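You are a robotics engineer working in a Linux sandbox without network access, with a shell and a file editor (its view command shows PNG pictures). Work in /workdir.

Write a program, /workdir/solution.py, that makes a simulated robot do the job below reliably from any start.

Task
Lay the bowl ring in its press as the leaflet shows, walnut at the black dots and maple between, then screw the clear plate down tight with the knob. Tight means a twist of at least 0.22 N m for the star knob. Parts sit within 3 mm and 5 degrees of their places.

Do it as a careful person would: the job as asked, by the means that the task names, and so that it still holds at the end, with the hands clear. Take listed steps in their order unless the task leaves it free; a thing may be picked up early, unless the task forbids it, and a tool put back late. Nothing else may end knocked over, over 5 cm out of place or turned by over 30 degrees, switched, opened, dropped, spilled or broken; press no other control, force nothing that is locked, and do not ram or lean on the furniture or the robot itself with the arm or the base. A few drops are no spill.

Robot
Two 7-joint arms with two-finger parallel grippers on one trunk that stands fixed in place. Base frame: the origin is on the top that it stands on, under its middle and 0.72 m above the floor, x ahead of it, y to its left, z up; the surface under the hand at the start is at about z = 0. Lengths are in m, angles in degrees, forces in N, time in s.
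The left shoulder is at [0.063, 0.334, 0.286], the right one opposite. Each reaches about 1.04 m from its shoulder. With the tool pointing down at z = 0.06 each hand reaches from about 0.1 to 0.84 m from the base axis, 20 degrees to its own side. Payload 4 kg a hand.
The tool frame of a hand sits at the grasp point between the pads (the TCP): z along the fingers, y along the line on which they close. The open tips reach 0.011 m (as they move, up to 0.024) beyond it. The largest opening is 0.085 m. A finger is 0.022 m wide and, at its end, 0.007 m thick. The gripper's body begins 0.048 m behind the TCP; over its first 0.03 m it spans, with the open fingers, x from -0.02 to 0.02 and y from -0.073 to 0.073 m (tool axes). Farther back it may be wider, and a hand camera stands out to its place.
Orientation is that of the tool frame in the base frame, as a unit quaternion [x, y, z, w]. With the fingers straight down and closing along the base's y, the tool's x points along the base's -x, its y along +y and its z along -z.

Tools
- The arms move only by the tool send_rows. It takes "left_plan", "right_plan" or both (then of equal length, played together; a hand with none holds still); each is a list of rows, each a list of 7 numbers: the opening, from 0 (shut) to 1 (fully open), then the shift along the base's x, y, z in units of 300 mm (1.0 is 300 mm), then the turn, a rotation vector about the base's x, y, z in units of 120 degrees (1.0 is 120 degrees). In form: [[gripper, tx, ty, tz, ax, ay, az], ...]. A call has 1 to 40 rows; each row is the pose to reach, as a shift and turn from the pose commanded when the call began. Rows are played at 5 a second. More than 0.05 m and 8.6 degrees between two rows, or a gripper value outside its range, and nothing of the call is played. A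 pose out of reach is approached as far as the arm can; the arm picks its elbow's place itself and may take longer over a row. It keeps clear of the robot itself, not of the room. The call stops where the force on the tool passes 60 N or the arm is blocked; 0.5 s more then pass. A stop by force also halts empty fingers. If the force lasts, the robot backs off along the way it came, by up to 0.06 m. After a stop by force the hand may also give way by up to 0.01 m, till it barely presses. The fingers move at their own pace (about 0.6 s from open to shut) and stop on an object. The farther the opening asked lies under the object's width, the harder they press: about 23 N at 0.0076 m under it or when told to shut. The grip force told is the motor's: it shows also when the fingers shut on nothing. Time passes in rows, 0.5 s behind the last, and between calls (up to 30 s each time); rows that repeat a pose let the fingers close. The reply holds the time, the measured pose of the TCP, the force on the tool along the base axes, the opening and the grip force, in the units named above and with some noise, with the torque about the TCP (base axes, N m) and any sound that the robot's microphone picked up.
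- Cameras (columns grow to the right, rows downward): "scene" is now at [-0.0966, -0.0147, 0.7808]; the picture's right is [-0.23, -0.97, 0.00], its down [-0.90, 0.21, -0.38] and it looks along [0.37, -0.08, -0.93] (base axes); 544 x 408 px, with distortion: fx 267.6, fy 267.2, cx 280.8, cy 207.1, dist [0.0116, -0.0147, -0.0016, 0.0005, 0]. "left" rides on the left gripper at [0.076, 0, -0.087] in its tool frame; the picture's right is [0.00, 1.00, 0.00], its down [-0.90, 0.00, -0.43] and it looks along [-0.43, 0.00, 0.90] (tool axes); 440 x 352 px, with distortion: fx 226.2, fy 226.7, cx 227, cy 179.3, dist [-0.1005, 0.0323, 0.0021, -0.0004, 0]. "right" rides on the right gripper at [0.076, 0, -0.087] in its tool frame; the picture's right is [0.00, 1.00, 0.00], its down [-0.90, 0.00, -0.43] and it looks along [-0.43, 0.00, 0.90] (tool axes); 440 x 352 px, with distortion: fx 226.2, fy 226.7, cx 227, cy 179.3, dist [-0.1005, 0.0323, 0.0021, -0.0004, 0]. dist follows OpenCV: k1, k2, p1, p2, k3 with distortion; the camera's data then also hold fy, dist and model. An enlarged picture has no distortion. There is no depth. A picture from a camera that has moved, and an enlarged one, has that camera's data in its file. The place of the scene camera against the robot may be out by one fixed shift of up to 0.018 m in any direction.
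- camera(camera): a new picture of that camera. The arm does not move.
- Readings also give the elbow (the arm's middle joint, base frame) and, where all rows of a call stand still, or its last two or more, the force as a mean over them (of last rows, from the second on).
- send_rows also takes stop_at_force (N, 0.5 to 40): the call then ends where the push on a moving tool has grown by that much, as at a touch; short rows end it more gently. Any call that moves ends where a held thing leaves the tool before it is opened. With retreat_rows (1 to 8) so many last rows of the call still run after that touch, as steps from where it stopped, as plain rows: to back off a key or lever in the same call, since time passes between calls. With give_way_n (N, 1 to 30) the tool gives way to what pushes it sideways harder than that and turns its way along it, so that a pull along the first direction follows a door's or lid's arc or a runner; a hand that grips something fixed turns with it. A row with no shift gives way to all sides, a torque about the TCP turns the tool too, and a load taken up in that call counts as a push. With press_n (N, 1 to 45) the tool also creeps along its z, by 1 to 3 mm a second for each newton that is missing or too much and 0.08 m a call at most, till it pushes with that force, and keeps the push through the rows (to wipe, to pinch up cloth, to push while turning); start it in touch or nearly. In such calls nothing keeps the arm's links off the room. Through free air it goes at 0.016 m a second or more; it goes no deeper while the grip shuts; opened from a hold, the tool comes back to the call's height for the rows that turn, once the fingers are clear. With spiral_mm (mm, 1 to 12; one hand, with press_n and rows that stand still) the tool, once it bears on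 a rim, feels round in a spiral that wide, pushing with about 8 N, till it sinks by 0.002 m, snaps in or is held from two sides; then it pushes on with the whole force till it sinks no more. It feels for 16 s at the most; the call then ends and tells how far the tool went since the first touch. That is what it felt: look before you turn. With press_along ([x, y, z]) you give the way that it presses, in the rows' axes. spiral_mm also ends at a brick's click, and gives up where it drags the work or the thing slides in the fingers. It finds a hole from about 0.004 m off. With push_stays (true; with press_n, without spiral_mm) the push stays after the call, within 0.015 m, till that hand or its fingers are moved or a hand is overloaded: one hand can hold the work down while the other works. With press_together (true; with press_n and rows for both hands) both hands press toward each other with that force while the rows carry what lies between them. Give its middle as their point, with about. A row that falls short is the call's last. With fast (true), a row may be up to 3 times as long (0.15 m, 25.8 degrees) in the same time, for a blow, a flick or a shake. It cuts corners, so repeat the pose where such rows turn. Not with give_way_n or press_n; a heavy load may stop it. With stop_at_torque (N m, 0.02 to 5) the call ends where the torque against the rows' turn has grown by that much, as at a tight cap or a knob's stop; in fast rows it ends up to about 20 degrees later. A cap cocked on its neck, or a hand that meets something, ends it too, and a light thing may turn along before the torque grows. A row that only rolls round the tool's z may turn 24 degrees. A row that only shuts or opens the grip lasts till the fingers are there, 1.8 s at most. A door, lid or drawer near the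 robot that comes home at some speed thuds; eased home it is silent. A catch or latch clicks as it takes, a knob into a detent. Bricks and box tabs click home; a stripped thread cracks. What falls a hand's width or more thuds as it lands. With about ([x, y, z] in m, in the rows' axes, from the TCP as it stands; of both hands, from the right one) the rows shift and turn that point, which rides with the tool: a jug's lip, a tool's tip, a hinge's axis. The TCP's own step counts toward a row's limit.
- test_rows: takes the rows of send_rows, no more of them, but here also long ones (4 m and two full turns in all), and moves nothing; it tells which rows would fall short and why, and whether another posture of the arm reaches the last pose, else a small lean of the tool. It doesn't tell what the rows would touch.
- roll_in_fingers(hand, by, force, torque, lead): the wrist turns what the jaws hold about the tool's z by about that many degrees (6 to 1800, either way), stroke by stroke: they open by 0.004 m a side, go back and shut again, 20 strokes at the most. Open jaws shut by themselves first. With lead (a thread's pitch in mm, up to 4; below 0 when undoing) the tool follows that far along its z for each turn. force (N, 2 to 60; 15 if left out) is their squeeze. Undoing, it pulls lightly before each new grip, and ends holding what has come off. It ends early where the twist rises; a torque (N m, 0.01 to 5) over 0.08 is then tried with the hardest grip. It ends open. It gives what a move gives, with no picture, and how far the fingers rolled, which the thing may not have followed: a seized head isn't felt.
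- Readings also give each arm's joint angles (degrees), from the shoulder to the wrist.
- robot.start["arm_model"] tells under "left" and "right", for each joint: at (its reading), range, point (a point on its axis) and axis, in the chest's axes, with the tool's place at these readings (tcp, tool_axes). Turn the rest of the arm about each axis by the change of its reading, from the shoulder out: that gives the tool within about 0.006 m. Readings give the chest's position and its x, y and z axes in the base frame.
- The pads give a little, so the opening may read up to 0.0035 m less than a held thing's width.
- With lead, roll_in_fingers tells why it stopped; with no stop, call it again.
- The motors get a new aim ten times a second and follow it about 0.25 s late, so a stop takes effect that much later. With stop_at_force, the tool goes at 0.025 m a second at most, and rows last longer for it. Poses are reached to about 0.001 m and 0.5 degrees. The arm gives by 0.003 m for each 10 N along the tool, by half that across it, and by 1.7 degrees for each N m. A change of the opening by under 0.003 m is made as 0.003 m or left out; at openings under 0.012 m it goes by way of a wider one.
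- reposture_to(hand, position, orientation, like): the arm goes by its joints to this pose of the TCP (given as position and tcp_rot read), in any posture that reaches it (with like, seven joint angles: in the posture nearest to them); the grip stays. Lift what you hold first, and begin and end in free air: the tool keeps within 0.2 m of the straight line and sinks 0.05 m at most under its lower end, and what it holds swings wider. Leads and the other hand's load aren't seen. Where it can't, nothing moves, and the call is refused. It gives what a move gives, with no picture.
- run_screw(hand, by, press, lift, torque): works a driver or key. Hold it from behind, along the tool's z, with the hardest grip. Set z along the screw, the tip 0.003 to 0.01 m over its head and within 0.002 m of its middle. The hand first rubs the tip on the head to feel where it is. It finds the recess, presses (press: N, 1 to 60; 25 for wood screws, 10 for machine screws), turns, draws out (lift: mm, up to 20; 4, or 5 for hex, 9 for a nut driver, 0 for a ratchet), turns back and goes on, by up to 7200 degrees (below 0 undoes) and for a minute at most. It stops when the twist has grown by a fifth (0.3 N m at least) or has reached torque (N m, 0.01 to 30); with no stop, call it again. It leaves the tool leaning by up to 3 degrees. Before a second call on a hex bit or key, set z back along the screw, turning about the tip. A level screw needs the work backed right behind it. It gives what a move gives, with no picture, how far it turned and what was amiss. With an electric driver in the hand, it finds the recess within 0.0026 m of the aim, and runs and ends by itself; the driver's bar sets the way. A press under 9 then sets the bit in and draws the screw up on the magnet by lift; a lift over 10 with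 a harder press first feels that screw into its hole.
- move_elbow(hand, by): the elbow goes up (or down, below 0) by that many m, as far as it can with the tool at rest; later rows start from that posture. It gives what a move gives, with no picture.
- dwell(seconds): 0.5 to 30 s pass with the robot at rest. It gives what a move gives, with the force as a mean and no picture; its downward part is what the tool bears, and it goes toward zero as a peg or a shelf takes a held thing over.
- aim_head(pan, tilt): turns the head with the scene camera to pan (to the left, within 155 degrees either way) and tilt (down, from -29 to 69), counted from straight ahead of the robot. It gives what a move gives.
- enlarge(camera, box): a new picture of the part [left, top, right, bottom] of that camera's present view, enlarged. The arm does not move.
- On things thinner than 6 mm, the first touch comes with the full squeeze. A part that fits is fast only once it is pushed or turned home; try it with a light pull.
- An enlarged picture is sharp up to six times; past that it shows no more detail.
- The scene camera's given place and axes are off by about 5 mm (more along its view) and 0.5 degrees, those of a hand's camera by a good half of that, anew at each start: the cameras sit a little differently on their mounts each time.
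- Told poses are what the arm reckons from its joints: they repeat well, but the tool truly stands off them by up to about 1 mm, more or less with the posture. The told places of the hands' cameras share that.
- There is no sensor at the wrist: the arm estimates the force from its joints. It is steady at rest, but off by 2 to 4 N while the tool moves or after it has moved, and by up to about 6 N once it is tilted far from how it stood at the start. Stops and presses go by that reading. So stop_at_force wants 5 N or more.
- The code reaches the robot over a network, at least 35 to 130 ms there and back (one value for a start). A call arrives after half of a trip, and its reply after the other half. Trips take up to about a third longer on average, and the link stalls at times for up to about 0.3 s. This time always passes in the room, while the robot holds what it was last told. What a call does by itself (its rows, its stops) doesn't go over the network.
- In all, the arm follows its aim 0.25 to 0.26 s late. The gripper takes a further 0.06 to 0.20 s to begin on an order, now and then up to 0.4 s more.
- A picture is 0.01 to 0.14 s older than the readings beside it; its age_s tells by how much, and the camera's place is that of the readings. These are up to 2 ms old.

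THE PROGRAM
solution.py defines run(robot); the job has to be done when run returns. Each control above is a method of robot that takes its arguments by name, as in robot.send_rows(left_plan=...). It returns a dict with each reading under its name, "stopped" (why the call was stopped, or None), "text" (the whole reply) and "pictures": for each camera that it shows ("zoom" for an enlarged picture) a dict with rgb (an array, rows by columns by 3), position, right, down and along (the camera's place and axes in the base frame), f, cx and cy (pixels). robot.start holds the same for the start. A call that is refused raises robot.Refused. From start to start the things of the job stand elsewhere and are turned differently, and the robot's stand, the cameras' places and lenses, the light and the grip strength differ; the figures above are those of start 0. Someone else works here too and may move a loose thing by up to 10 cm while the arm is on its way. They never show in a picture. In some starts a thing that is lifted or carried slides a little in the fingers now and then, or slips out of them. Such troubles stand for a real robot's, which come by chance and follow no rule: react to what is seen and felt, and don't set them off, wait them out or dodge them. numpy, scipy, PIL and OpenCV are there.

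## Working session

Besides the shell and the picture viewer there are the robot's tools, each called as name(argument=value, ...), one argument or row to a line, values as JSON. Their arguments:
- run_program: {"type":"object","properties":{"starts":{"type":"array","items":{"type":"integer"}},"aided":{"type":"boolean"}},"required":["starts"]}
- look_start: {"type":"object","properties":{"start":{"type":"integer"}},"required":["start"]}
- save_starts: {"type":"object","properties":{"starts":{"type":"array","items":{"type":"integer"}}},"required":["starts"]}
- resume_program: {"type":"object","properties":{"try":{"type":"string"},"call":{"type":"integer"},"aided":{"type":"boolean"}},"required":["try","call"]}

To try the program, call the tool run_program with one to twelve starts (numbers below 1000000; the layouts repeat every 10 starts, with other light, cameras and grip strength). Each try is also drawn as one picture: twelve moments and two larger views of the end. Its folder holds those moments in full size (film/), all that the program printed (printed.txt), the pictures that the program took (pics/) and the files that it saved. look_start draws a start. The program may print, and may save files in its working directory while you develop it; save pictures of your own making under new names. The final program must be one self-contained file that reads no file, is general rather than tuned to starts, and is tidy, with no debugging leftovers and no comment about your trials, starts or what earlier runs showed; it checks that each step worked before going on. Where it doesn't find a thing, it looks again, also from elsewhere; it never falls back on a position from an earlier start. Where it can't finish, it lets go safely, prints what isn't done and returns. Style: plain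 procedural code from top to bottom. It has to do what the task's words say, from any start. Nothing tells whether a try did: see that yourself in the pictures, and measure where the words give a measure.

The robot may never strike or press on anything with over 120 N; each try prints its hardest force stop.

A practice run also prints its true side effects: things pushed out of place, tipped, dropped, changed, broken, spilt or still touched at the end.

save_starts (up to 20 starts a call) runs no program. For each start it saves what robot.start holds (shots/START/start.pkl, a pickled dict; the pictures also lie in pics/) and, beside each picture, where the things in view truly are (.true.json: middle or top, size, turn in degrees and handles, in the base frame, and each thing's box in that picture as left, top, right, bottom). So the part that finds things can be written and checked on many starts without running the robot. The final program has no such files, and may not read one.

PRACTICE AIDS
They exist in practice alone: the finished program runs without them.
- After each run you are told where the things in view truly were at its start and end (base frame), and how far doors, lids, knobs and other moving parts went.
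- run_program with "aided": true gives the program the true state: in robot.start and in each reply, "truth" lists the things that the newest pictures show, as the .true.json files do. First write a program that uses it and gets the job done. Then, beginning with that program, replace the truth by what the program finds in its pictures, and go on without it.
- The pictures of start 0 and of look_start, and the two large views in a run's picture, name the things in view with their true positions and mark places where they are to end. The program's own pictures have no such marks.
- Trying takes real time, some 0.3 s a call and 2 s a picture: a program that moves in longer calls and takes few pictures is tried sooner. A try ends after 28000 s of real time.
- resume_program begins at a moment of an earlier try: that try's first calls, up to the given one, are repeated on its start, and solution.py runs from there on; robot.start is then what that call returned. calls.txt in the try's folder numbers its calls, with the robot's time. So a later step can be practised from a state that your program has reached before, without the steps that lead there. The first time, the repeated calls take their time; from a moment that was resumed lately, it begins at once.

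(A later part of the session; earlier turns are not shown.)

```bash
cd /workdir && cat src/f_scan.py src/f_survey.py
```

```text
# ---------------------------------------------------------------- the press in three dimensions

def slot_pose(job, slot):
    heading = job.press_heading + 45 * slot
    return job.press + SLOT_CIRCLE * level(heading) + up(BOARD_TOP + 0.011), turn("Z", heading)


def covered(points, outline, pose, margin=0.0):
    """Which points lie over an upright convex outline, widened by a margin."""
    corners = np.array(outline)
    sides = np.roll(corners, -1, axis=0) - corners
    normals = sides[:, ::-1] * [1, -1] / np.linalg.norm(sides, axis=1, keepdims=True)
    local = ((points - pose[0]) @ pose[1])[..., :2]
    return np.all(local @ normals.T < np.sum(corners * normals, axis=1) + margin, axis=-1)


def known_heights(job, points):
    """How high the press, with what has been laid in it, stands over the points."""
    press = (job.press, turn("Z", job.press_heading))
    heights = np.zeros(points.shape[:-1])
    for apothem, corners, height in ((BOARD_HALF, 4, BOARD_TOP), (0.078, 8, FENCE_TOP),
                                     (0.065, 8, BOARD_TOP), (0.0345, 8, 0.024)):
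        outline = polygon(apothem / np.cos(np.pi / corners), corners, 180 / corners)
        heights[covered(points, outline, press)] = height
    for slot in job.laid:
        heights[covered(points, shape_of("maple").outline, slot_pose(job, slot), 0.0005)] = RING_TOP
    if job.plate_on:
        heights[covered(points, shape_of("plate").outline, press)] = BOSS_TOP
    heights[covered(points, polygon(0.0045, 8), press)] = ROD_TOP
    return heights


def view_all_round(job, middle):
    """Pictures of a place from as many sides as the main hand can take them."""
    hand, pictures = job.main, []
    park(job, OTHER[hand])
    set_opening(job, hand, FULL_OPENING)
    postures = []
    for heading in range(0, 360, 60):
        point = middle + 0.02 * level(heading - 90)
        postures.append(posture_over(job, hand, point, 0.185, (0, 12), (heading, heading + 25)))
    postures = [q for q in postures if q is not None]
    postures.sort(key=lambda q: -q[6] * np.sign(job.reading[hand + "_joint angles"][6]))
    for q in postures:
        travel(job, hand, q)
        pictures.append(take_picture(job, hand, middle + up(0.03), SCAN_HALF))
    if len(pictures) < 3:
        raise Trouble("the press cannot be viewed from enough sides")
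    return pictures


def compare_views(pictures, middle):
    """For each millimetre cube over a place: how much the views of it disagree, and its tints."""
    grid = ground_grid(middle, SCAN_HALF, SCAN_HALF, 0.001)
    images = []
    for picture in pictures:
        image = tints_against_bench(picture)
        grain = image[..., 2] - cv2.GaussianBlur(image[..., 2], (0, 0), 4)
        images.append(np.dstack([cv2.GaussianBlur(image, (0, 0), 1), 0.2 * np.tanh(grain / 0.05)]))
    discord, colours = [], []
    for height in np.arange(0, SCAN_HEIGHT, 0.001):
        views = np.array([sample(image, project(picture, grid + up(height)))
                          for image, picture in zip(images, pictures)])
        ranked, count = np.sort(views, axis=0), np.isfinite(views).sum(0, keepdims=True)
        median = (np.take_along_axis(ranked, (count - 1) // 2, 0)
                  + np.take_along_axis(ranked, count // 2, 0))[0] / 2
        misfit = np.abs(views - median) @ np.float32([1, 0, 0.3, 1])
        discord.append(np.fmin(misfit, 0.15).mean(0))
        colours.append(np.nan_to_num(median[..., :3]).astype(np.float16))
    return SimpleNamespace(grid=grid, discord=np.array(discord), colours=np.array(colours))


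def slot_content(job, scan, slot):
    """The wood of the segment that sits level and fully down in a slot, or None."""
    pose = slot_pose(job, slot)
    core = covered(scan.grid, shape_of("maple").outline, pose, -0.004)
    left = (scan.grid - pose[0]) @ pose[1][:, 1] > 0
    heights = [0.001 * scan.discord[:, core & half].mean(1).argmin() for half in (left, ~left)]
    tint = np.median(scan.colours[round(RING_TOP * 1000), core].astype(float), axis=0)
    print("   slot", slot, np.round(heights, 3), tint.round(2))
    if np.allclose(heights, RING_TOP, atol=0.0015):
        return "walnut" if kind_of(*tint) == "walnut" else "maple"
    return None


def surface_of(kind):
    """Points about 3 mm apart on a part's surface, and their normals times their areas."""
    shape = shape_of(kind)
    flat = ground_grid(np.zeros(3), 0.03, 0.03, 0.003).reshape(-1, 3)
    flat = flat[covered(flat, shape.outline, (np.zeros(3), np.eye(3)))]
    patches = [(point + up(side * shape.half), up(side * 9e-6)) for point in flat for side in (1, -1)]
    rim = prism(shape.outline, 0)
    for start, end in zip(rim, np.roll(rim, -1, axis=0)):
        pieces = 1 + int(np.linalg.norm(end - start) / 0.004)
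        for k, share in product(range(pieces), (-0.8, -0.4, 0, 0.4, 0.8)):
            patches.append((start + (k + 0.5) / pieces * (end - start) + up(share * shape.half),
                            np.cross(end - start, up(0.4 * shape.half)) / pieces))
    return np.array(patches).transpose(1, 0, 2)


def find_stray(job, scan, kind):
    """The pose of a part that best explains where the views contradict the press as it is known.

    Random poses are bred: the best are kept and nudged, less in each round.
    """
    known = (known_heights(job, scan.grid) * 1000).round().astype(int)
    gain = np.take_along_axis(scan.discord, known[None], 0) - scan.discord
    redness = scan.colours[..., 1] - 0.4 * scan.colours[..., 0]
    gain[(scan.colours[..., 0] < WARM) | ((redness > 0.25) != (kind == "knob"))] = -0.03
    gain[np.arange(len(gain))[:, None, None] < known + 5] = -0.03
    points, areas = surface_of(kind)
    rough = gaussian_filter(gain, (1.5, 3, 3))
    seeds = job.random.choice(np.argwhere(rough >= np.percentile(rough, 99.8)), 6000)
    positions = scan.grid[seeds[:, 1], seeds[:, 2]]
    positions[:, 2] = 0.001 * seeds[:, 0] - shape_of(kind).half
    axes = Rotation.from_quat(job.random.normal(size=(len(seeds), 4))).as_matrix()
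    for blur, spreads in ((2, (6, 5, 4, 4, 3, 3)), (1, (3, 2, 2, 1.5, 1.5, 1, 1, 0.7, 0.7, 0.5))):
        volume = gaussian_filter(gain, blur)
        for spread in spreads:
            cells = positions[:, None] + points @ axes.transpose(0, 2, 1) - scan.grid[0, 0]
            x, y, z = (1000 * cells).round().astype(int).transpose(2, 0, 1)
            x, y = np.clip([x, y], 0, len(known) - 1)
            facing = 1e6 * np.maximum(axes[:, 2] @ areas.T, 0)
            scores = np.sum(volume[np.clip(z, 0, len(gain) - 1), x, y] * facing, axis=1)
            scores -= 0.1 * np.clip(known[x, y] - z - 1, 0, 5).sum(1)
            best = np.argsort(-scores)[:150]
            stray = SimpleNamespace(kind=kind, position=positions[best[0]], axes=axes[best[0]],
                                    evidence=scores[best[0]], clutter=np.zeros((0, 3)))
            nudges = job.random.normal(0, 0.001 * spread, (1500, 6))
            nudges[:150] = 0
            positions = np.tile(positions[best], (10, 1)) + 0.6 * nudges[:, :3]
            axes = (Rotation.from_rotvec(nudges[:, 3:] / 0.025).as_matrix()
                    @ np.tile(axes[best], (10, 1, 1)))
    return stray


# ---------------------------------------------------------------- getting to know the bench

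def begin(robot):
    """The state that the steps share."""
    job = SimpleNamespace(robot=robot, reading=dict(robot.start), aim={}, opening={},
                          lens=dict(robot.start["pictures"]), load=np.zeros((0, 4)),
                          random=np.random.default_rng(0), press_heading=0.0, seen=[], held=None,
                          laid=set(), plate_on=False, in_doubt=False)
    job.mount_error = {camera: np.zeros(6) for camera in job.lens}
    for hand in SIDE:
        job.aim[hand] = position, axes = tool_pose(job, hand)
        job.opening[hand] = FULL_OPENING
        lens = job.lens[hand]
        job.lens[hand] = dict(lens, position=(lens["position"] - position) @ axes,
                              **{key: lens[key] @ axes for key in ("right", "down", "along")})
    return job


def survey(job):
    """Find the wall, the leaflet and the press, and choose the hand that works at the press."""
    for pan, tilt in ((None, None), (0, 62), (25, 62), (-25, 62), (0, 50)):
        if pan is not None:
            job.robot.aim_head(pan=pan, tilt=tilt)
            job.lens["scene"] = take_picture(job, "scene")
        job.wall, job.leaflet = find_room(job.lens["scene"])
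        job.press = find_press(job.lens["scene"])
        if job.wall and job.leaflet and job.press is not None:
            job.main = "right" if job.press[1] > 0 else "left"
            return
    raise Trouble("the press and its leaflet are not in sight")


def dot_places(x, y, heading):
    return np.array([[x, y, FENCE_TOP] + DOT_CIRCLE * level(heading + 90 * k) for k in range(4)])


def calibrate(job):
    """View the dots from several sides to learn the press's pose and how the main camera sits."""
    hand, views = job.main, []
    park(job, OTHER[hand])
    postures = []
    for closing in range(0, 360, 30):
        axes = tool_axes(level(closing))
        q = best_posture(job, hand, job.press + up(0.17) - 0.01 * axes[:, 0], axes)[0]
        if q is not None:
            postures.append(q)
    postures.sort(key=lambda q: -q[6] * np.sign(job.reading[hand + "_joint angles"][6]))
    for first in (1, 0, 2):
        for q in postures[first::3]:
            travel(job, hand, q)
            picture = take_picture(job, hand, job.press + up(FENCE_TOP), 0.105)
            dots = find_dots(picture, job.press)
            if dots is not None:
                views.append((picture, dots))
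        if len(views) >= 3:
            break
    else:
        raise Trouble("the dots of the press are not in sight")

    def misfit(unknown):
        places = dot_places(*unknown[:3])
        errors = [unknown[3:6] / 0.006, unknown[6:] / 0.01]
        for picture, dots in views:
            nearest = np.linalg.norm(dots[:, None] - places, axis=2).argmin(1)
            errors.append(project(remounted(picture, unknown[3:]), places[nearest])
                          - project(picture, dots))
        return np.concatenate(errors, axis=None)

    dots = views[0][1]
    guess = [*dots.mean(0)[:2], wrap(heading_of(dots[0] - dots[2]), 90), *np.zeros(6)]
    found = least_squares(misfit, guess, x_scale="jac", loss="soft_l1").x
    print("calibrated", len(views), found.round(5).tolist(), np.abs(misfit(found)).max().round(2))
    shift = np.array([*found[:2], 0]) - job.press
    job.press, job.press_heading = job.press + shift, found[2]
    job.mount_error[hand] = found[3:]
    job.mount_error["scene"][:3] = [shift @ job.lens["scene"][key]
                                    for key in ("right", "down", "along")]
    job.wall.middle, job.leaflet.middle = job.wall.middle + shift, job.leaflet.middle + shift


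def look_at(job, camera, kind, near, within):
    """The part of a kind that a close picture shows near a place, or None."""
    picture = take_picture(job, camera, near, within + 0.06)
    spots = [spot for spot in spot_parts(job, picture)
             if np.linalg.norm((spot.position - near)[:2]) < within]
    print("   look", camera, kind, [(s.kind, s.position[:2].round(3)) for s in spots])
    for spot in sorted(spots, key=lambda spot: np.linalg.norm(spot.position - near)):
        part = locate_part(job, picture, spot) if spot.kind == kind else None
        if part:
            print("   located", part.position.round(4), round(heading_of(part.axes[:, 0]) - 90, 1), part.axes[2].round(2), round(part.fit, 2))
        if part and part.fit > 0.42:
            return part
    return None


def viewpoints(job):
    """Bring one camera after another to bear on the bench, and name it each time."""
    for hand in SIDE:
        park(job, hand)
    yield "scene"
    side = -SIDE[job.main]
    for height in (0.24, 0.16):
        for x, y in ((0.2, 0.52), (0.2, 0.3), (-0.05, 0.5), (0.42, 0.45), (0.0, 0.13), (0.35, 0.1),
                     (0.2, -0.1), (0.0, -0.13), (0.4, -0.25), (0.2, -0.45)):
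            for hand in (OTHER[job.main], job.main):
                q = posture_over(job, hand, np.array([x, y * side, 0]), height)
                if q is not None:
                    park(job, OTHER[hand])
                    set_opening(job, hand, FULL_OPENING)
                    travel(job, hand, q)
                    yield hand
                    break


def remember(job, part):
    job.seen = [old for old in job.seen if np.linalg.norm(old.position - part.position) > 0.025]
    job.seen.append(part)


def find_part(job, kind):
    """A loose part of a kind: one seen earlier on, else the first that a search turns up."""
    search = viewpoints(job)
    while not any(part.kind == kind for part in job.seen):
        camera = next(search, None)
        if camera is None:
            raise Trouble(f"no loose {kind} is in sight")
        for spot in spot_parts(job, take_picture(job, camera)):
            known = any(np.linalg.norm(old.position - spot.position) < 0.02 for old in job.seen)
            part = None if known else look_at(job, camera, spot.kind, spot.position, 0.03)
            if part:
                remember(job, part)
    distances = [np.linalg.norm(part.position - job.press) if part.kind == kind else np.inf
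                 for part in job.seen]
    return job.seen.pop(int(np.argmin(distances)))
```

```bash
cd /workdir && cat src/g_fetch.py src/h_lay.py src/x2.py src/dev.py w/build.sh
```

```text
# ---------------------------------------------------------------- fetching a part

def is_level(part):
    return part.axes[2, 2] > 0.995


def grips_of(part):
    """Directions along which the jaws can close, the widths met, and how poor each grip is."""
    x, y, z = part.axes.T
    if part.kind == "plate":
        grips = [(part.axes @ level(a), 0.034, 0) for a in range(0, 180, 15)]
    elif part.kind == "knob":
        grips = [(part.axes @ level(a), 0.039, 0) for a in (30, 90, 150)]
    else:
        grips = [(x, 0.028, 0), (y, 0.05, 3), (z, 0.022, 0)]
    return [(sign * closing, width, flaw) for closing, width, flaw in grips for sign in (1, -1)
            if abs(closing[2]) < 0.65]


def grasp_pose(job, part, closing, width, pitch):
    """The tool's pose for a grip, and how far it had to be raised to keep the fingers clear."""
    axes = tool_axes(closing, pitch)
    position = part.position - (FINGER_TIP - shape_of(part.kind).depth) * axes[:, 2]
    fingers = np.array([[x, side * (width / 2 + FINGER_PLAY + out), FINGER_TIP - back]
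                        for x in np.linspace(-0.011, 0.011, 5) for side in (1, -1)
                        for out, back in ((0, 0), (0.004, 0), (0.008, 0), (0.013, 0.014),
                                          (0.02, 0.03))])
    fingers = placed(fingers, (position, axes))
    rise = max(0, (known_heights(job, fingers) + 0.0015 - fingers[:, 2]).max())
    if part.kind == "plate":
        rise = max(rise, 0.011 * np.linalg.norm(np.cross(axes[:, 2], part.axes[:, 2])))
    return position + up(rise), axes, rise


def crowding(part, closing, width):
    """The share of the open fingers' footprints that other things take up."""
    offsets = part.clutter - part.position
    across = np.abs(offsets @ closing) - width / 2
    hits = (np.abs(offsets @ np.cross(closing, up(1))) < 0.012) & (np.abs(across - 0.01) < 0.006)
    return hits.sum() * CLUTTER_CELL ** 2 / (0.024 * 0.012)


def plan_grasp(job, part, slot=None):
    """The cheapest grasp of a part. A direct one lets the main hand take it to its place."""
    best = SimpleNamespace(cost=np.inf)
    for pitch, hand, (closing, width, flaw) in product(
            (0, 13, 26, 39), (job.main, OTHER[job.main]), grips_of(part)):
        position, axes, rise = grasp_pose(job, part, closing, width, pitch)
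        direct = hand == job.main and is_level(part) and not (flaw or pitch or rise > 0.002)
        cost = (pitch / 10 + 4 * (not direct) + flaw + (hand != job.main) + 500 * rise
                + 6 * abs(closing[2]) + 8 * np.sqrt(crowding(part, closing, width))
                + 0.5 * job.random.random())
        if cost >= best.cost or rise > 0.025:
            continue
        hover = position + (max(0.07, HOVER - position[2]) / axes[2, 2]) * axes[:, 2]
        q, strain = best_posture(job, hand, [hover, position], axes)
        if q is None:
            continue
        if direct and slot is not None:
            place, seated = slot_pose(job, slot)
            end = best_posture(job, hand, place * [1, 1, 0] + up(HOVER), seated @ part.axes.T @ axes)[0]
            direct = end is not None
            cost += np.abs(end - q).max() / 150 if direct else 4
        if cost + strain < best.cost:
            best = SimpleNamespace(cost=cost + strain, hand=hand, posture=q, closing=closing,
                                   pitch=pitch, width=width, direct=direct, part=part)
    if np.isinf(best.cost):
        raise Trouble(f"the {part.kind} lies out of reach")
    print("grasp", part.kind, best.hand, best.pitch, best.closing.round(2), best.width, best.direct, round(best.cost, 1))
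    return best


def holds(job):
    hand = job.held.hand
    return job.reading[hand + "_grip_force"] > 8 and job.reading[hand + "_width"] > 0.015


def look_again(job, grasp):
    """From over a part, see exactly how it lies, and fit the grasp to that."""
    part = look_at(job, grasp.hand, grasp.part.kind, grasp.part.position, 0.03)
    if part is None:
        raise Trouble(f"the {grasp.part.kind} is no longer there")
    closings = [closing for closing, width, _ in grips_of(part)
                if width == grasp.width and closing @ grasp.closing > 0.8]
    if not closings or is_level(part) != is_level(grasp.part):
        remember(job, part)
        raise Trouble(f"the {part.kind} lies differently now")
    grasp.part, grasp.closing = part, max(closings, key=lambda closing: closing @ grasp.closing)


def take(job, grasp, look=True):
    """Go over a part, grip it and lift it."""
    hand, kind = grasp.hand, grasp.part.kind
    park(job, OTHER[hand])
    set_opening(job, hand, grasp.width + 2 * FINGER_PLAY)
    travel(job, hand, grasp.posture)
    if look:
        look_again(job, grasp)
    position, axes, _ = grasp_pose(job, grasp.part, grasp.closing, grasp.width, grasp.pitch)
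    move(job, hand, position - (0.026 if look else 0.05) * axes[:, 2], axes)
    if move(job, hand, position, stop_at_force=8)["stopped"]:
        grasp.direct &= np.linalg.norm(position - job.aim[hand][0]) < 0.002
        move(job, hand, job.aim[hand][0] - 0.001 * axes[:, 2])
    job.held, grasp.tool = grasp, job.aim[hand]
    grasp.direct &= -0.0045 < set_opening(job, hand, grasp.width - 0.009) - grasp.width < 0.002
    if holds(job):
        foot = placed(shape_of(kind).foot, (grasp.part.position, grasp.part.axes))
        job.load = np.c_[(foot - grasp.tool[0]) @ axes, np.full(len(foot), 0.01)]
        move(job, hand, grasp.tool[0] + up(max(HOVER - grasp.tool[0][2], 0.088 - foot[:, 2].min())))
    if not holds(job):
        raise Trouble(f"the {kind} did not come along")


def back_off(job, hand):
    """Draw the fingers back along their length to a safe height."""
    position, axes = job.aim[hand]
    if position[2] < HOVER - 0.005:
        move(job, hand, position + (HOVER - position[2]) * axes[:, 2] / axes[2, 2])


def let_go(job, gap=0.012):
    hand = job.held.hand
    job.held, job.load = None, np.zeros((0, 4))
    set_opening(job, hand, min(job.reading[hand + "_width"] + gap, FULL_OPENING))
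    back_off(job, hand)


def free_places(job, part):
    """Bare places on the bench that suit the main hand, the nearest to a part first."""
    picture, cell = take_picture(job, "scene"), 0.005
    grid = ground_grid(np.array([0.25, 0, 0]), 0.3, 0.6, cell)
    view = sample(tints_against_bench(picture), project(picture, grid))
    bare = (view[..., 0] < 0.17) & (view[..., 2] > -0.9)
    bare &= (np.abs(grid - job.press).max(2) > BOARD_HALF) & (grid[..., 0] > 0.05)
    for other in spot_parts(job, picture) + job.seen:
        bare &= np.linalg.norm(grid - other.position, axis=2) > shape_of(other.kind).radius
    bare = cv2.morphologyEx(np.uint8(bare), cv2.MORPH_CLOSE, disc(3))
    room = cv2.distanceTransform(np.pad(bare, 1), cv2.DIST_L2, 5)[1:-1, 1:-1] * cell
    reach = np.linalg.norm((grid - SHOULDER[job.main])[..., :2], axis=2)
    good = (room > shape_of(part.kind).radius + 0.025) & (reach > 0.3) & (reach < 0.68)
    places = grid[::4, ::4][good[::4, ::4]]
    return places[np.argsort(np.linalg.norm(places - part.position, axis=1))]


def rightings(grasp):
    """Turns that level the held part as far as the tool can lean, the fullest first."""
    top, tool = grasp.part.axes[:, 2], grasp.tool[1]
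    tops = [top, -top] if grasp.part.kind in WOODS else [top]
    turns = []
    for top, share in product(tops, np.linspace(1, 0, 19)):
        hinge = np.cross(top, up(1)) if abs(top[2]) < 0.99 else tool[:, 1]
        angle = np.arccos(np.clip(top[2], -1, 1))
        change = Rotation.from_rotvec(share * angle * hinge / np.linalg.norm(hinge)).as_matrix()
        if (change @ tool)[2, 2] < -level(56)[0]:
            turns.append(((1 - share) * angle, change))
    turns.sort(key=lambda option: option[0])
    return [change for _, change in turns[:2] + turns[4::4]]


def plan_set_down(job):
    """A bare place for the held part: the arm's posture over it, the tool's pose, the part there."""
    hand, part, (tool_position, tool) = job.held.hand, job.held.part, job.held.tool
    places = free_places(job, part)
    for righting in rightings(job.held):
        best = (np.inf,)
        for place in places[:30].tolist() + places[30::4].tolist():
            distance = 10 * np.linalg.norm(place - part.position)
            if distance > best[0]:
                break
            for heading in range(0, 360, 40):
                change = turn("Z", heading) @ righting
                there = SimpleNamespace(kind=part.kind, axes=change @ part.axes, clutter=part.clutter[:0])
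                there.position = place + up(rest_height(part.kind, there.axes))
                position = there.position + change @ (tool_position - part.position)
                q, strain = best_posture(job, hand, [position + up(0.09), position], change @ tool)
                cost = distance + strain + 0.5 * job.random.random()
                if cost < best[0]:
                    best = (cost, q, position, there)
        if np.isfinite(best[0]):
            return best[1:]
    raise Trouble(f"there is no room to put the {part.kind} down")


def set_aside(job):
    """Put the held part down where the main hand can take it well."""
    hand = job.held.hand
    q, position, part = plan_set_down(job)
    print("   set aside at", part.position.round(3), part.axes[2].round(2))
    travel(job, hand, q)
    move(job, hand, position + up(0.02))
    move(job, hand, position - up(0.008), stop_at_force=6)
    let_go(job, 0.012 if is_level(part) else 0.024)
    if is_level(part):
        remember(job, part)


def fetch(job, kind, slot=None):
    """Get a part of a kind into the main hand, held upright."""
    for _ in range(4):
        grasp = plan_grasp(job, find_part(job, kind), slot)
        take(job, grasp)
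        if grasp.direct:
            return
        set_aside(job)
    raise Trouble(f"no good grip on the {kind} was found")


# ---------------------------------------------------------------- laying the ring

def lower(job, place, height):
    """Go down over a place till the held part bears on something; gives the tool's height."""
    move(job, job.main, place + up(height), stop_at_force=8)
    return job.reading[job.main + "_position"][2]


def wiggle(job, axes, size):
    """Press lightly and circle ever less widely, so that a segment slips off the chamfers."""
    position = job.aim[job.main][0]
    angles = np.radians(np.arange(1, 21) * 45)[:, None]
    sizes = size * np.clip(np.linspace(1.8, 0, 20), 0, 1)[:, None]
    shifts = sizes * (np.sin(angles) * axes[:, 0] + 0.6 * np.cos(angles) * axes[:, 1])
    play(job, job.main, shifts, np.zeros_like(shifts), press_n=8)
    height = job.reading[job.main + "_position"][2]
    job.aim[job.main] = (position * [1, 1, 0] + up(height - 0.002), axes)
    return height


def lay_segment(job, slot):
    """Rest a segment on the fence, where the gap is wider, slide it inward and seat it."""
    kind, hand = WOODS[slot % 2], job.main
    fetch(job, kind, slot)
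    place, seated = slot_pose(job, slot)
    place, axes = place * [1, 1, 0], seated @ job.held.part.axes.T @ job.held.tool[1]
    beside = place + 0.005 * seated[:, 0]
    travel(job, hand, best_posture(job, hand, place + up(HOVER), axes)[0])
    move(job, hand, beside + up(0.085), axes)
    on_fence = lower(job, beside, 0.053)
    print("   fence", on_fence)
    if not 0.055 < on_fence < 0.069:
        raise Trouble(f"the {kind} did not come down on the fence")
    move(job, hand, place + up(on_fence + 0.001))
    print("   first", round(on_fence - lower(job, place, on_fence - 0.012), 4))
    for size in (0.0015, 0.003):
        depth = on_fence - wiggle(job, axes, size)
        print("   depth", round(depth, 4))
        if depth > FENCE_TOP - BOARD_TOP - 0.0012:
            break
    else:
        raise Trouble(f"the {kind} did not go into its place")
    move(job, hand, job.aim[hand][0] + up(0.002))
    let_go(job, 0.006)
    job.laid.add(slot)


def inspect_press(job):
    """See which segments sit right, and take off the press whatever else lies on it."""
    for _ in range(6):
        scan = compare_views(view_all_round(job, job.press), job.press)
        job.laid = {slot for slot in range(8) if slot_content(job, scan, slot) == WOODS[slot % 2]}
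        stray = find_stray(job, scan, "maple")
        print("stray", stray.position.round(3), stray.axes[2].round(2), round(stray.evidence, 1))
        if stray.evidence < 13:
            job.in_doubt = False
            return
        take(job, plan_grasp(job, stray), look=False)
        set_aside(job)
    raise Trouble("the press could not be cleared")


def lay_ring(job):
    while True:
        if job.in_doubt:
            inspect_press(job)
        if len(job.laid) == 8:
            return
        for slot in (0, 2, 4, 6, 1, 3, 5, 7):
            if slot not in job.laid:
                lay_segment(job, slot)
        job.in_doubt = True


def free_hands(job):
    """After a mishap: put down what is still held, and bring the hands up."""
    if job.held and holds(job):
        position = job.aim[job.held.hand][0]
        move(job, job.held.hand, position + up(max(0, HOVER - position[2])))
        set_aside(job)
    elif job.held:
        let_go(job)
    for hand in SIDE:
        back_off(job, hand)


def insist(job, step, *arguments):
    """Try a step till it works, within reason."""
    for tries_left in reversed(range(12)):
        try:
            free_hands(job)
            return step(job, *arguments)
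        except Trouble as trouble:
            print("TROUBLE", trouble)
            job.in_doubt |= job.held is not None and np.linalg.norm((job.aim[job.held.hand][0] - job.press)[:2]) < 0.25
            job.in_doubt |= "in sight" in str(trouble)
            if not tries_left:
                raise


def inhand(job):
    p, a = job.aim[job.main]
    return take_picture(job, job.main, p + 0.023 * a[:, 2], 0.045)

def plate(job):
    hand = job.main
    fetch(job, "plate"); inhand(job)
    travel(job, hand, posture_over(job, hand, job.press, HOVER, [0])); inhand(job)
    move(job, hand, job.press + up(HOVER))
    move(job, hand, job.press + up(0.074), stop_at_force=10); inhand(job)
    print("plate", job.aim[hand][0])
    if job.aim[hand][0][2] > 0.1:
        p = job.aim[hand][0]
        move(job, hand, p, rest=3, press_n=10, spiral_mm=4)
        move(job, hand, job.aim[hand][0] * [1, 1, 0] + up(0.074), stop_at_force=10)
    let_go(job); take_picture(job, hand, job.press + up(0.03), 0.09)

def knob(job):
    hand = job.main
    fetch(job, "knob"); inhand(job)
    travel(job, hand, posture_over(job, hand, job.press, HOVER, [0])); inhand(job)
    move(job, hand, job.press + up(HOVER))
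    move(job, hand, job.press + up(0.095), stop_at_force=6); inhand(job)
    for k in range(2):
        r = command(job, hand, "roll_in_fingers", by=1800, force=15, torque=0.3, lead=1.25)
        inhand(job)
        if 'twist' in r['text']: break
    let_go(job, 0.02); take_picture(job, hand, job.press + up(0.03), 0.09)

def run(robot):
    job = begin(robot)
    survey(job)
    calibrate(job)
    insist(job, lay_ring)
    insist(job, plate); insist(job, knob)
    park(job, job.main); take_picture(job, "scene", job.press, 0.12)


import pickle, time
_run = run
class _Proxy:
    def __init__(s, robot):
        s._r = robot; s.start = robot.start; s.Refused = robot.Refused; s.log = [('start', {}, robot.start)]
    def __getattr__(s, name):
        def call(**kw):
            try:
                r = getattr(s._r, name)(**kw)
            except s._r.Refused as e:
                print('   REFUSED', name, e); raise
            s.log.append((name, kw, r))
            h = kw.get('hand') or ('left' if 'left_plan' in kw else 'right')
            if h + '_position' in r:
                extra = [l for l in r['text'].split('\n') if not l.startswith(('left_', 'right_', 'chest', 'head', 'time', 'left joints', 'right joints'))]
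                if name == 'roll_in_fingers': extra.append(str(r[h + '_wrist_torque']))
                print('   #%d %s %.1fs %s' % (len(s.log) - 1, name[:5], r['time_s'], h[0]), r[h + '_position'], r[h + '_ft_force'], r[h + '_width'], r[h + '_grip_force'], [int(a) for a in r[h + '_joint angles']], *extra)
            else:
                print('   #%d %s' % (len(s.log) - 1, name), r['text'][:200] if name == 'test_rows' else '')
            return r
        return call
def run(robot):
    p = _Proxy(robot); t = time.time()
    try:
        _run(p)
    finally:
        pickle.dump(p.log, open('log.pkl', 'wb')); print('real', round(time.time() - t))

def revive(robot, name, found=None):
    L = pickle.load(open(f'/workdir/runs/{name}/log.pkl', 'rb'))
    job = begin(SimpleNamespace(start=L[0][2])); survey(job); del L
    if found is None:
        line = [l for l in open(f'/workdir/runs/{name}/printed.txt') if l.startswith('calibrated')][0]
        found = eval(line[line.index('['):line.index(']') + 1])
    found = np.array(found); shift = np.array([*found[:2], 0]) - job.press
    job.press, job.press_heading = job.press + shift, found[2]
    job.mount_error[job.main] = found[3:]
    job.mount_error["scene"][:3] = [shift @ job.lens["scene"][key] for key in ("right", "down", "along")]
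    job.wall.middle, job.leaflet.middle = job.wall.middle + shift, job.leaflet.middle + shift
    job.robot = robot; job.reading.update(robot.start)
    for h in SIDE: job.aim[h] = tool_pose(job, h); job.opening[h] = min(0.085, job.reading[h + '_width'])
    return job
#!/bin/bash
cd /workdir; cat src/[a-k]_*.py > w/sol.py; cat w/sol.py $1 src/dev.py > solution.py; python3 -m py_compile solution.py
```

```bash
cd /workdir && ls runs && grep -n "#49[0-9] " runs/017_start5/printed.txt | head -3; awk '/#492 /{f=1} f' runs/017_start5/printed.txt | cut -c1-260 | head -120
```

```text
002_start0
003_start5
004_start5
005_start3
006_start15
007_start0
008_start0
009_start5
010_start5
011_start7
012_start4
012_start7
013_start4
014_start4
015_start7
016_start7
017_start5
697:   #490 enlarge 
698:   #491 send_ 1009.2s r [0.3097, 0.1494, 0.1253] [-1.9, -3.0, -1.8] 0.0351 28.9 [61, 40, -1, 81, 0, 57, 56]
699:   #492 send_ 1012.1s r [0.3098, 0.1496, 0.0787] [-1.3, -1.4, -0.2] 0.0351 29.5 [61, 44, -1, 84, 1, 51, 56] stopped in row 3 (right hand): the force on the tool changed by as much as was asked; the commanded pose now lies on the row's line, as far along as the tool got
   #492 send_ 1012.1s r [0.3098, 0.1496, 0.0787] [-1.3, -1.4, -0.2] 0.0351 29.5 [61, 44, -1, 84, 1, 51, 56] stopped in row 3 (right hand): the force on the tool changed by as much as was asked; the commanded pose now lies on the row's line, as far along as the
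   #493 enlarge 
plate [0.31009193 0.14960631 0.0787    ]
   #494 send_ 1013.6s r [0.3098, 0.1496, 0.0786] [-1.3, -1.9, 1.9] 0.0467 0.0 [61, 44, -1, 84, 1, 51, 56]
   #495 send_ 1014.7s r [0.3099, 0.1499, 0.1246] [-1.3, -1.9, -1.5] 0.0467 0.2 [61, 41, -2, 81, 1, 57, 56]
   #496 enlarge 
grasp knob right 0 [0.82 0.57 0.  ] 0.039 True 0.3
   #497 send_ 1016.2s r [0.3099, 0.1499, 0.1246] [-1.7, -2.1, -1.2] 0.0516 0.0 [61, 41, -2, 81, 1, 57, 56]
   #498 repos 1018.3s r [0.4584, 0.0142, 0.1251] [-3.6, -1.6, -1.5] 0.0516 0.0 [39, 39, -1, 84, 1, 55, 83]
   #499 enlarge 
   look right knob [('knob', array([0.455, 0.017]))]
   located [0.4533 0.0189 0.0165] -85.0 [0. 0. 1.] 0.79
   #500 send_ 1019.8s r [0.4532, 0.0193, 0.058] [-2.1, -1.4, 0.8] 0.0516 0.1 [40, 45, -2, 88, 2, 46, 82]
   #501 send_ 1021.4s r [0.4537, 0.0188, 0.0328] [-2.0, -1.4, 2.6] 0.0516 0.1 [40, 47, -2, 89, 2, 43, 81]
   #502 send_ 1022.8s r [0.4538, 0.0189, 0.0328] [-1.8, -1.2, 2.7] 0.0429 30.4 [40, 47, -2, 89, 2, 43, 81]
   #503 send_ 1024.3s r [0.4536, 0.0189, 0.1252] [-1.8, -0.8, 0.3] 0.0429 31.0 [40, 39, -2, 85, 1, 55, 82]
   #504 camera 
   set aside at [0.43  0.    0.017] [0. 0. 1.]
   #505 repos 1025.6s r [0.4299, -0.0001, 0.1232] [0.2, -0.6, 2.1] 0.0429 30.3 [40, 36, -2, 91, 1, 51, 82]
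   #506 send_ 1027.0s r [0.43, 0.0003, 0.052] [-2.6, -3.6, 2.5] 0.0429 30.0 [39, 42, -2, 95, 2, 42, 81]
   #507 send_ 1028.8s r [0.4296, 0.0005, 0.0328] [-0.5, -1.7, 3.0] 0.0429 31.1 [39, 44, -2, 95, 3, 39, 81] stopped in row 2 (right hand): the force on the tool changed by as much as was asked; the commanded pose now lies on the row's line, as far along as the 
   #508 send_ 1030.1s r [0.4297, -0.0004, 0.0327] [-0.5, -1.1, 2.4] 0.0557 0.0 [39, 44, -2, 95, 3, 39, 81]
   #509 send_ 1031.7s r [0.4303, -0.0002, 0.1254] [-1.8, -0.1, -1.4] 0.0557 0.0 [38, 36, -4, 91, 3, 52, 81]
grasp knob right 0 [ 0.91 -0.42 -0.  ] 0.039 True 0.2
   #510 send_ 1032.9s r [0.4303, -0.0001, 0.1251] [-1.9, -0.1, -1.3] 0.0525 0.1 [38, 36, -4, 91, 3, 52, 81]
   #511 repos 1036.6s r [0.43, -0.0003, 0.1254] [-1.2, -0.4, -0.5] 0.0525 0.1 [41, 35, 0, 91, 0, 52, 23]
   #512 enlarge 
   look right knob [('knob', array([ 0.429, -0.001]))]
   located [4.292e-01 2.000e-04 1.650e-02] -84.9 [0. 0. 1.] 0.79
   #513 send_ 1038.2s r [0.4286, -0.0001, 0.0581] [-1.3, -0.5, -0.2] 0.0525 0.2 [41, 42, 0, 95, 0, 42, 23]
   #514 send_ 1039.7s r [0.4294, 0.0002, 0.0321] [-3.3, -0.5, 0.7] 0.0525 0.1 [40, 44, 0, 95, 0, 39, 22]
   #515 send_ 1041.3s r [0.4295, 0.0002, 0.0325] [-3.6, -0.5, 1.4] 0.0429 30.8 [40, 44, 0, 95, 0, 39, 22]
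   #516 send_ 1042.8s r [0.4292, -0.0001, 0.1249] [-0.5, -0.5, -0.8] 0.0429 31.1 [40, 35, -1, 91, 0, 52, 22]
   #517 camera 
   set aside at [0.43  0.    0.017] [0. 0. 1.]
   #518 repos 1043.8s r [0.4302, 0.0006, 0.1228] [-0.8, -0.5, 0.3] 0.0429 31.1 [40, 36, -1, 91, 0, 52, 22]
   #519 send_ 1045.3s r [0.4302, 0.0001, 0.0521] [-1.9, -2.1, 2.6] 0.0429 30.6 [40, 42, -1, 95, 1, 41, 22]
   #520 send_ 1047.1s r [0.4303, 0.0004, 0.0323] [-2.6, -1.0, 1.4] 0.0429 30.9 [40, 44, -1, 95, 1, 39, 22] stopped in row 2 (right hand): the force on the tool changed by as much as was asked; the commanded pose now lies on the row's line, as far along as the 
   #521 send_ 1048.5s r [0.4303, 0.0004, 0.0323] [-2.2, -0.8, 0.6] 0.0557 0.0 [40, 44, -1, 95, 1, 39, 22]
   #522 send_ 1050.1s r [0.4301, 0.0003, 0.126] [-1.2, -0.7, -0.9] 0.0557 0.0 [40, 35, -2, 91, 1, 52, 22]
grasp knob right 0 [0.82 0.57 0.  ] 0.039 True 0.4
   #523 send_ 1051.3s r [0.4301, 0.0003, 0.1255] [-1.5, -0.5, -0.9] 0.0525 0.1 [40, 35, -2, 91, 1, 52, 22]
   #524 repos 1055.1s r [0.4306, 0.0001, 0.1246] [-2.2, -0.5, 0.4] 0.0525 0.0 [39, 36, -3, 91, 2, 52, 81]
   #525 enlarge 
   look right knob [('knob', array([ 0.431, -0.001]))]
   located [0.4294 0.0006 0.0165] -85.0 [0. 0. 1.] 0.79
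   #526 send_ 1056.6s r [0.4295, 0.0002, 0.058] [-2.8, -1.0, 1.4] 0.0525 0.0 [40, 42, -1, 95, 1, 42, 82]
   #527 send_ 1058.2s r [0.4293, 0.0003, 0.0324] [-3.1, -0.9, 2.5] 0.0525 0.0 [40, 44, -1, 96, 1, 39, 81]
   #528 send_ 1059.8s r [0.4293, 0.0003, 0.0324] [-3.4, -0.8, 2.4] 0.0429 31.0 [40, 44, -1, 96, 1, 39, 81]
   #529 send_ 1061.3s r [0.4296, 0.0004, 0.1255] [-1.8, -0.2, -0.8] 0.0429 30.3 [39, 35, -3, 91, 2, 52, 81]
   #530 camera 
   set aside at [0.43  0.    0.017] [0. 0. 1.]
   #531 repos 1064.3s r [0.43, -0.0, 0.1226] [-1.8, -1.8, -0.1] 0.0429 31.1 [41, 36, 0, 91, 0, 52, 122]
   #532 send_ 1065.7s r [0.4293, -0.0002, 0.0521] [-3.1, -2.0, 1.2] 0.0429 30.9 [40, 42, -1, 95, 1, 42, 122]
   #533 send_ 1067.5s r [0.4303, 0.0, 0.0322] [-2.1, -2.2, 2.6] 0.0429 30.7 [41, 44, 0, 95, 0, 39, 123] stopped in row 2 (right hand): the force on the tool changed by as much as was asked; the commanded pose now lies on the row's line, as far along as the too
   #534 send_ 1069.0s r [0.4304, 0.0, 0.0322] [-1.7, -1.8, 2.1] 0.0557 0.1 [41, 44, 0, 95, 0, 39, 123]
   #535 send_ 1070.6s r [0.4301, 0.0003, 0.1253] [-1.2, -1.3, -0.1] 0.0557 0.2 [40, 36, -1, 91, 1, 52, 122]
grasp knob right 0 [0.26 0.97 0.  ] 0.039 True 0.2
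   #536 send_ 1071.8s r [0.4299, 0.0002, 0.1252] [-1.2, -1.2, -0.3] 0.0525 0.0 [40, 36, -1, 91, 1, 52, 122]
   #537 repos 1072.6s r [0.4299, 0.0002, 0.1252] [-1.5, -1.1, -0.1] 0.0525 0.0 [40, 36, -1, 91, 1, 52, 122]
   #538 enlarge 
   look right knob [('knob', array([ 0.432, -0.001]))]
   located [ 0.4297 -0.0005  0.0165] -45.0 [0. 0. 1.] 0.8
   #539 send_ 1074.1s r [0.4295, -0.0004, 0.0582] [-1.2, -3.3, 2.4] 0.0525 0.1 [41, 42, 0, 95, 1, 42, 122]
   #540 send_ 1075.7s r [0.4295, -0.0005, 0.032] [-1.8, -2.4, 1.5] 0.0525 0.1 [40, 44, -1, 95, 1, 39, 122]
   #541 send_ 1077.3s r [0.4296, -0.0004, 0.0325] [-2.1, -2.7, 1.8] 0.0429 30.2 [40, 44, -1, 95, 1, 39, 122]
   #542 send_ 1078.8s r [0.4297, -0.0005, 0.1249] [-1.3, -1.4, -0.8] 0.0429 30.7 [40, 35, -1, 91, 1, 52, 122]
   #543 camera 
   set aside at [0.41  0.    0.017] [0. 0. 1.]
   #544 repos 1079.9s r [0.4102, -0.0002, 0.123] [0.7, -2.1, -0.9] 0.0429 30.4 [42, 34, -1, 95, 1, 50, 120]
   #545 send_ 1081.5s r [0.4099, -0.0003, 0.0519] [-1.1, -2.8, -0.4] 0.0429 31.0 [42, 41, 0, 98, 0, 40, 121]
   #546 send_ 1083.2s r [0.4101, 0.0003, 0.0323] [-2.1, -0.6, 1.9] 0.0429 30.4 [42, 43, 0, 98, 1, 37, 120] stopped in row 2 (right hand): the force on the tool changed by as much as was asked; the commanded pose now lies on the row's line, as far along as the 
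   #547 send_ 1084.6s r [0.4101, 0.0003, 0.0323] [-2.0, -0.3, 1.3] 0.0557 0.1 [42, 43, 0, 98, 1, 37, 120]
   #548 send_ 1086.1s r [0.4098, -0.0, 0.1248] [-2.0, 0.0, -0.4] 0.0557 0.0 [41, 34, -2, 94, 1, 50, 120]
TROUBLE no good grip on the knob was found
grasp knob right 0 [0.26 0.97 0.  ] 0.039 True 0.3
   #549 send_ 1087.5s r [0.41, -0.0, 0.1247] [-2.4, -0.1, -0.1] 0.0525 0.0 [41, 34, -2, 94, 1, 50, 120]
   #550 repos 1088.3s r [0.41, -0.0001, 0.1247] [-2.5, 0.0, -0.2] 0.0525 0.0 [42, 34, 0, 94, 0, 50, 121]
   #551 enlarge 
   look right knob [('knob', array([ 0.412, -0.001]))]
   located [ 0.4102 -0.0005  0.0165] -44.7 [0. 0. 1.] 0.8
   #552 send_ 1089.8s r [0.4095, -0.0007, 0.058] [-1.0, -1.1, 1.6] 0.0525 0.0 [43, 40, 0, 98, 0, 41, 121]
   #553 send_ 1091.4s r [0.4101, -0.0004, 0.0322] [-1.4, -1.0, 0.4] 0.0525 0.0 [42, 43, 0, 98, 0, 37, 121]
   #554 send_ 1093.0s r [0.4101, -0.0004, 0.0326] [-1.6, -1.4, 1.3] 0.0429 30.8 [42, 43, 0, 98, 0, 37, 121]
   #555 send_ 1094.6s r [0.4103, -0.0007, 0.1257] [-3.0, -3.2, -1.7] 0.0429 30.5 [42, 34, 0, 94, 0, 50, 121]
   #556 camera 
   set aside at [ 0.41  -0.02   0.017] [0. 0. 1.]
   #557 repos 1095.7s r [0.4103, -0.0195, 0.1226] [-1.4, -2.0, 0.1] 0.0429 31.1 [41, 33, 0, 97, 0, 49, 123]
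   #558 send_ 1097.0s r [0.4098, -0.0201, 0.0523] [-3.4, -1.1, 1.9] 0.0429 30.6 [40, 40, -1, 101, 1, 38, 122]
   #559 send_ 1098.9s r [0.4104, -0.0198, 0.0325] [-3.3, -0.9, 1.4] 0.0429 30.3 [41, 42, 0, 101, 0, 36, 123] stopped in row 2 (right hand): the force on the tool changed by as much as was asked; the commanded pose now lies on the row's line, as far along as th
   #560 send_ 1100.4s r [0.4104, -0.0198, 0.0325] [-3.0, -0.7, 0.8] 0.0557 0.0 [41, 42, 0, 101, 0, 36, 123]
   #561 send_ 1102.0s r [0.4099, -0.0199, 0.1252] [-1.8, -0.8, -0.1] 0.0557 0.0 [40, 33, -1, 97, 1, 49, 122]
grasp knob right 0 [ 0.96  0.26 -0.  ] 0.039 True 0.3
   #562 send_ 1103.3s r [0.4104, -0.0202, 0.1253] [-2.0, -0.3, 0.0] 0.0525 0.1 [40, 33, -1, 97, 1, 49, 122]
   #563 repos 1107.0s r [0.4101, -0.0195, 0.1251] [-2.6, -1.5, -0.3] 0.0525 0.0 [42, 33, 1, 97, -1, 49, 64]
   #564 enlarge 
   look right knob [('knob', array([ 0.411, -0.023]))]
   located [ 0.41   -0.0205  0.0165] -44.7 [0. 0. 1.] 0.79
   #565 send_ 1108.5s r [0.4103, -0.0203, 0.0582] [-2.4, -2.0, 0.3] 0.0525 0.1 [41, 39, 0, 100, 0, 39, 64]
   #566 send_ 1110.1s r [0.4098, -0.0206, 0.0321] [-2.5, -1.3, 1.1] 0.0525 0.0 [41, 42, 0, 101, 0, 36, 64]
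   #567 send_ 1111.5s r [0.4098, -0.0205, 0.0325] [-2.4, -1.1, 1.4] 0.0429 30.6 [41, 42, 0, 101, 0, 36, 64]
   #568 send_ 1113.0s r [0.4098, -0.0203, 0.1259] [-2.4, -1.9, -2.5] 0.0429 30.5 [41, 32, 0, 97, 0, 49, 63]
   #569 camera 
   set aside at [ 0.39  -0.04   0.017] [0. 0. 1.]
   #570 repos 1114.3s r [0.3904, -0.0399, 0.1226] [-1.5, -0.4, -0.3] 0.0429 30.5 [40, 30, 0, 103, 0, 46, 63]
   #571 send_ 1115.8s r [0.3895, -0.0398, 0.0524] [-1.3, -0.6, 1.4] 0.0429 30.6 [40, 37, -1, 106, 1, 35, 63]
   #572 send_ 1117.6s r [0.3902, -0.0397, 0.0324] [-1.7, -0.6, 1.2] 0.0429 30.7 [41, 40, 0, 107, 0, 32, 64] stopped in row 2 (right hand): the force on the tool changed by as much as was asked; the commanded pose now lies on the row's line, as far along as the
   #573 send_ 1119.0s r [0.3902, -0.0397, 0.0324] [-1.7, -0.4, 0.6] 0.0557 0.1 [41, 40, 0, 107, 0, 32, 64]
   #574 send_ 1120.5s r [0.3901, -0.0402, 0.1258] [-1.8, -2.0, 0.9] 0.0557 0.1 [40, 30, 0, 103, 0, 46, 63]
grasp knob right 0 [ 0.96  0.26 -0.  ] 0.039 True 0.3
   #575 send_ 1121.7s r [0.3901, -0.0401, 0.1254] [-1.5, -2.1, 1.0] 0.0525 0.1 [40, 30, 0, 103, 0, 46, 63]
   #576 repos 1122.5s r [0.3901, -0.0401, 0.1254] [-1.7, -1.9, 1.0] 0.0525 0.0 [40, 30, 0, 103, 0, 46, 63]
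   #577 enlarge 
   look right knob [('knob', array([ 0.39 , -0.042]))]
   located [ 0.3893 -0.0401  0.0165] -44.6 [0. 0. 1.] 0.78
   #578 send_ 1124.1s r [0.3888, -0.0399, 0.0587] [-2.5, -2.4, 2.5] 0.0525 0.1 [41, 37, 0, 106, 0, 36, 64]
   #579 send_ 1125.7s r [0.3891, -0.0401, 0.0325] [-3.3, -2.5, 1.6] 0.0525 0.2 [41, 40, 0, 107, 0, 32, 64]
   #580 send_ 1127.2s r [0.3891, -0.0401, 0.0327] [-3.1, -2.4, 2.3] 0.0429 30.9 [41, 40, 0, 107, 0, 32, 64]
   #581 send_ 1128.8s r [0.3892, -0.0403, 0.1256] [-2.4, -2.0, 0.1] 0.0429 30.4 [40, 29, 0, 103, 0, 46, 63]
   #582 camera 
```

```bash
cd /workdir && cat w/ih.py w/mont.py; ls runs/017_start5 runs/017_start5/pics | head -40; cat shots/5/pics/000_scene.true.json | head -80
```

```text
import sys,pickle,json,time; sys.path.insert(0,'w')
from sol import *
np.set_printoptions(precision=1,suppress=True,linewidth=200)
L=pickle.load(open(f'runs/{sys.argv[1]}/log.pkl','rb'))
ims=[]; R={}
for i,(n,kw,r) in enumerate(L):
    if 'right_position' in r: R=r
    if n=='enlarge' and kw['camera']!='scene':
        h=kw['camera']
        if R[h+'_grip_force']>5:
            P=np.array(R[h+'_position']); A=Rotation.from_quat(R[h+'_tcp_rot']).as_matrix()
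            tr=r.get('truth') or []
            t=min(tr,key=lambda t:np.linalg.norm(np.array(t['centre'])-P-0.023*A[:,2])) if tr else None
            print(len(ims),i,R['time_s'],P[2],R[h+'_width'],R[h+'_grip_force'],t and ((np.array(t['centre'])-P)@A*1000,t['tilt'],t['name'][:5]))
            im=(255*(r['pictures']['zoom']['rgb']/255)**0.7).astype(np.uint8).copy(); cv2.putText(im,str(i),(5,25),0,0.9,(255,255,0),2)
            ims.append(cv2.resize(im,(264,211)))
ims=ims[:24]
while len(ims)%6: ims.append(ims[0]*0)
cv2.imwrite('w/a.png',np.vstack([np.hstack(ims[k:k+6]) for k in range(0,len(ims),6)])[...,::-1])
import sys
from PIL import Image
def mont(files,out,cols=3,scale=1):
    ims=[Image.open(f).convert('RGB') for f in files]
    w=max(i.width for i in ims);h=max(i.height for i in ims)
    rows=(len(ims)+cols-1)//cols
    W=Image.new('RGB',(w*cols,h*rows))
    for k,i in enumerate(ims): W.paste(i,((k%cols)*w,(k//cols)*h))
    if scale!=1: W=W.resize((int(W.width*scale),int(W.height*scale)),Image.LANCZOS)
    W.save(out)
if __name__=='__main__':
    mont(sys.argv[4:],sys.argv[1],int(sys.argv[2]),float(sys.argv[3]))
runs/017_start5:
calls.txt
film
film.png
log.pkl
pics
printed.txt
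solution.py

runs/017_start5/pics:
000_left.json
000_left.png
000_right.json
000_right.png
000_scene.json
000_scene.png
004_zoom.json
004_zoom.png
007_zoom.json
007_zoom.png
010_zoom.json
010_zoom.png
013_zoom.json
013_zoom.png
018_scene.json
018_scene.png
019_zoom.json
019_zoom.png
020_zoom.json
020_zoom.png
021_zoom.json
021_zoom.png
022_zoom.json
022_zoom.png
023_zoom.json
023_zoom.png
024_zoom.json
024_zoom.png
025_zoom.json
025_zoom.png
{"time_s": 0.0, "things": [{"name": "walnut segment", "centre": [0.454, 0.139, 0.011], "size": [0.052, 0.028, 0.022], "yaw": 50.0, "tilt": 0, "foot_top_z": [0.0, 0.022], "box": [295, 152, 307, 167]}, {"name": "maple segment", "centre": [0.16, -0.042, 0.011], "size": [0.052, 0.028, 0.022], "yaw": -91.0, "tilt": 0, "foot_top_z": [0.0, 0.022], "box": [322, 244, 340, 259]}, {"name": "walnut segment", "centre": [0.446, -0.12, 0.011], "size": [0.052, 0.028, 0.022], "yaw": -165.0, "tilt": 0, "foot_top_z": [0.0, 0.022], "box": [369, 174, 380, 190]}, {"name": "maple segment", "centre": [0.135, 0.232, 0.011], "size": [0.052, 0.028, 0.022], "yaw": 1.0, "tilt": 0, "foot_top_z": [0.0, 0.022], "box": [234, 221, 248, 237]}, {"name": "walnut segment", "centre": [0.319, 0.309, 0.011], "size": [0.052, 0.028, 0.022], "yaw": 18.0, "tilt": 0, "foot_top_z": [0.0, 0.022], "box": [237, 168, 247, 183]}, {"name": "maple segment", "centre": [0.109, -0.115, 0.011], "size": [0.052, 0.028, 0.022], "yaw": -87.0, "tilt": 0, "foot_top_z": [0.0, 0.022], "box": [341, 268, 361, 283]}, {"name": "walnut segment", "centre": [0.357, 0.035, 0.011], "size": [0.052, 0.028, 0.022], "yaw": 149.0, "tilt": 0, "foot_top_z": [0.0, 0.022], "box": [316, 183, 332, 199]}, {"name": "maple segment", "centre": [0.154, 0.165, 0.011], "size": [0.052, 0.028, 0.022], "yaw": -129.0, "tilt": 0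, "foot_top_z": [0.0, 0.022], "box": [258, 222, 272, 239]}, {"name": "press plate", "centre": [0.356, 0.444, 0.014], "size": [0.142, 0.142, 0.028], "yaw": 109.0, "tilt": 0, "foot_top_z": [0.0, 0.028], "box": [191, 141, 232, 174]}, {"name": "star knob", "centre": [0.454, 0.02, 0.012], "size": [0.043, 0.043, 0.023], "yaw": 125.0, "tilt": 0, "foot_top_z": [0.0, 0.023], "box": [328, 161, 341, 174]}, {"name": "bowl ring leaflet", "centre": [0.622, 0.121, 0.133], "size": [0.42, 0.193, 0.265], "yaw": -96.0, "tilt": 0, "foot_top_z": [0.0, 0.265], "box": [258, 33, 408, 165]}, {"name": "long walnut strip", "centre": [0.57, 0.65, 0.011], "size": [0.34, 0.028, 0.022], "yaw": -22.0, "tilt": 0, "foot_top_z": [0.0, 0.022], "box": [156, 74, 222, 127]}]}
```

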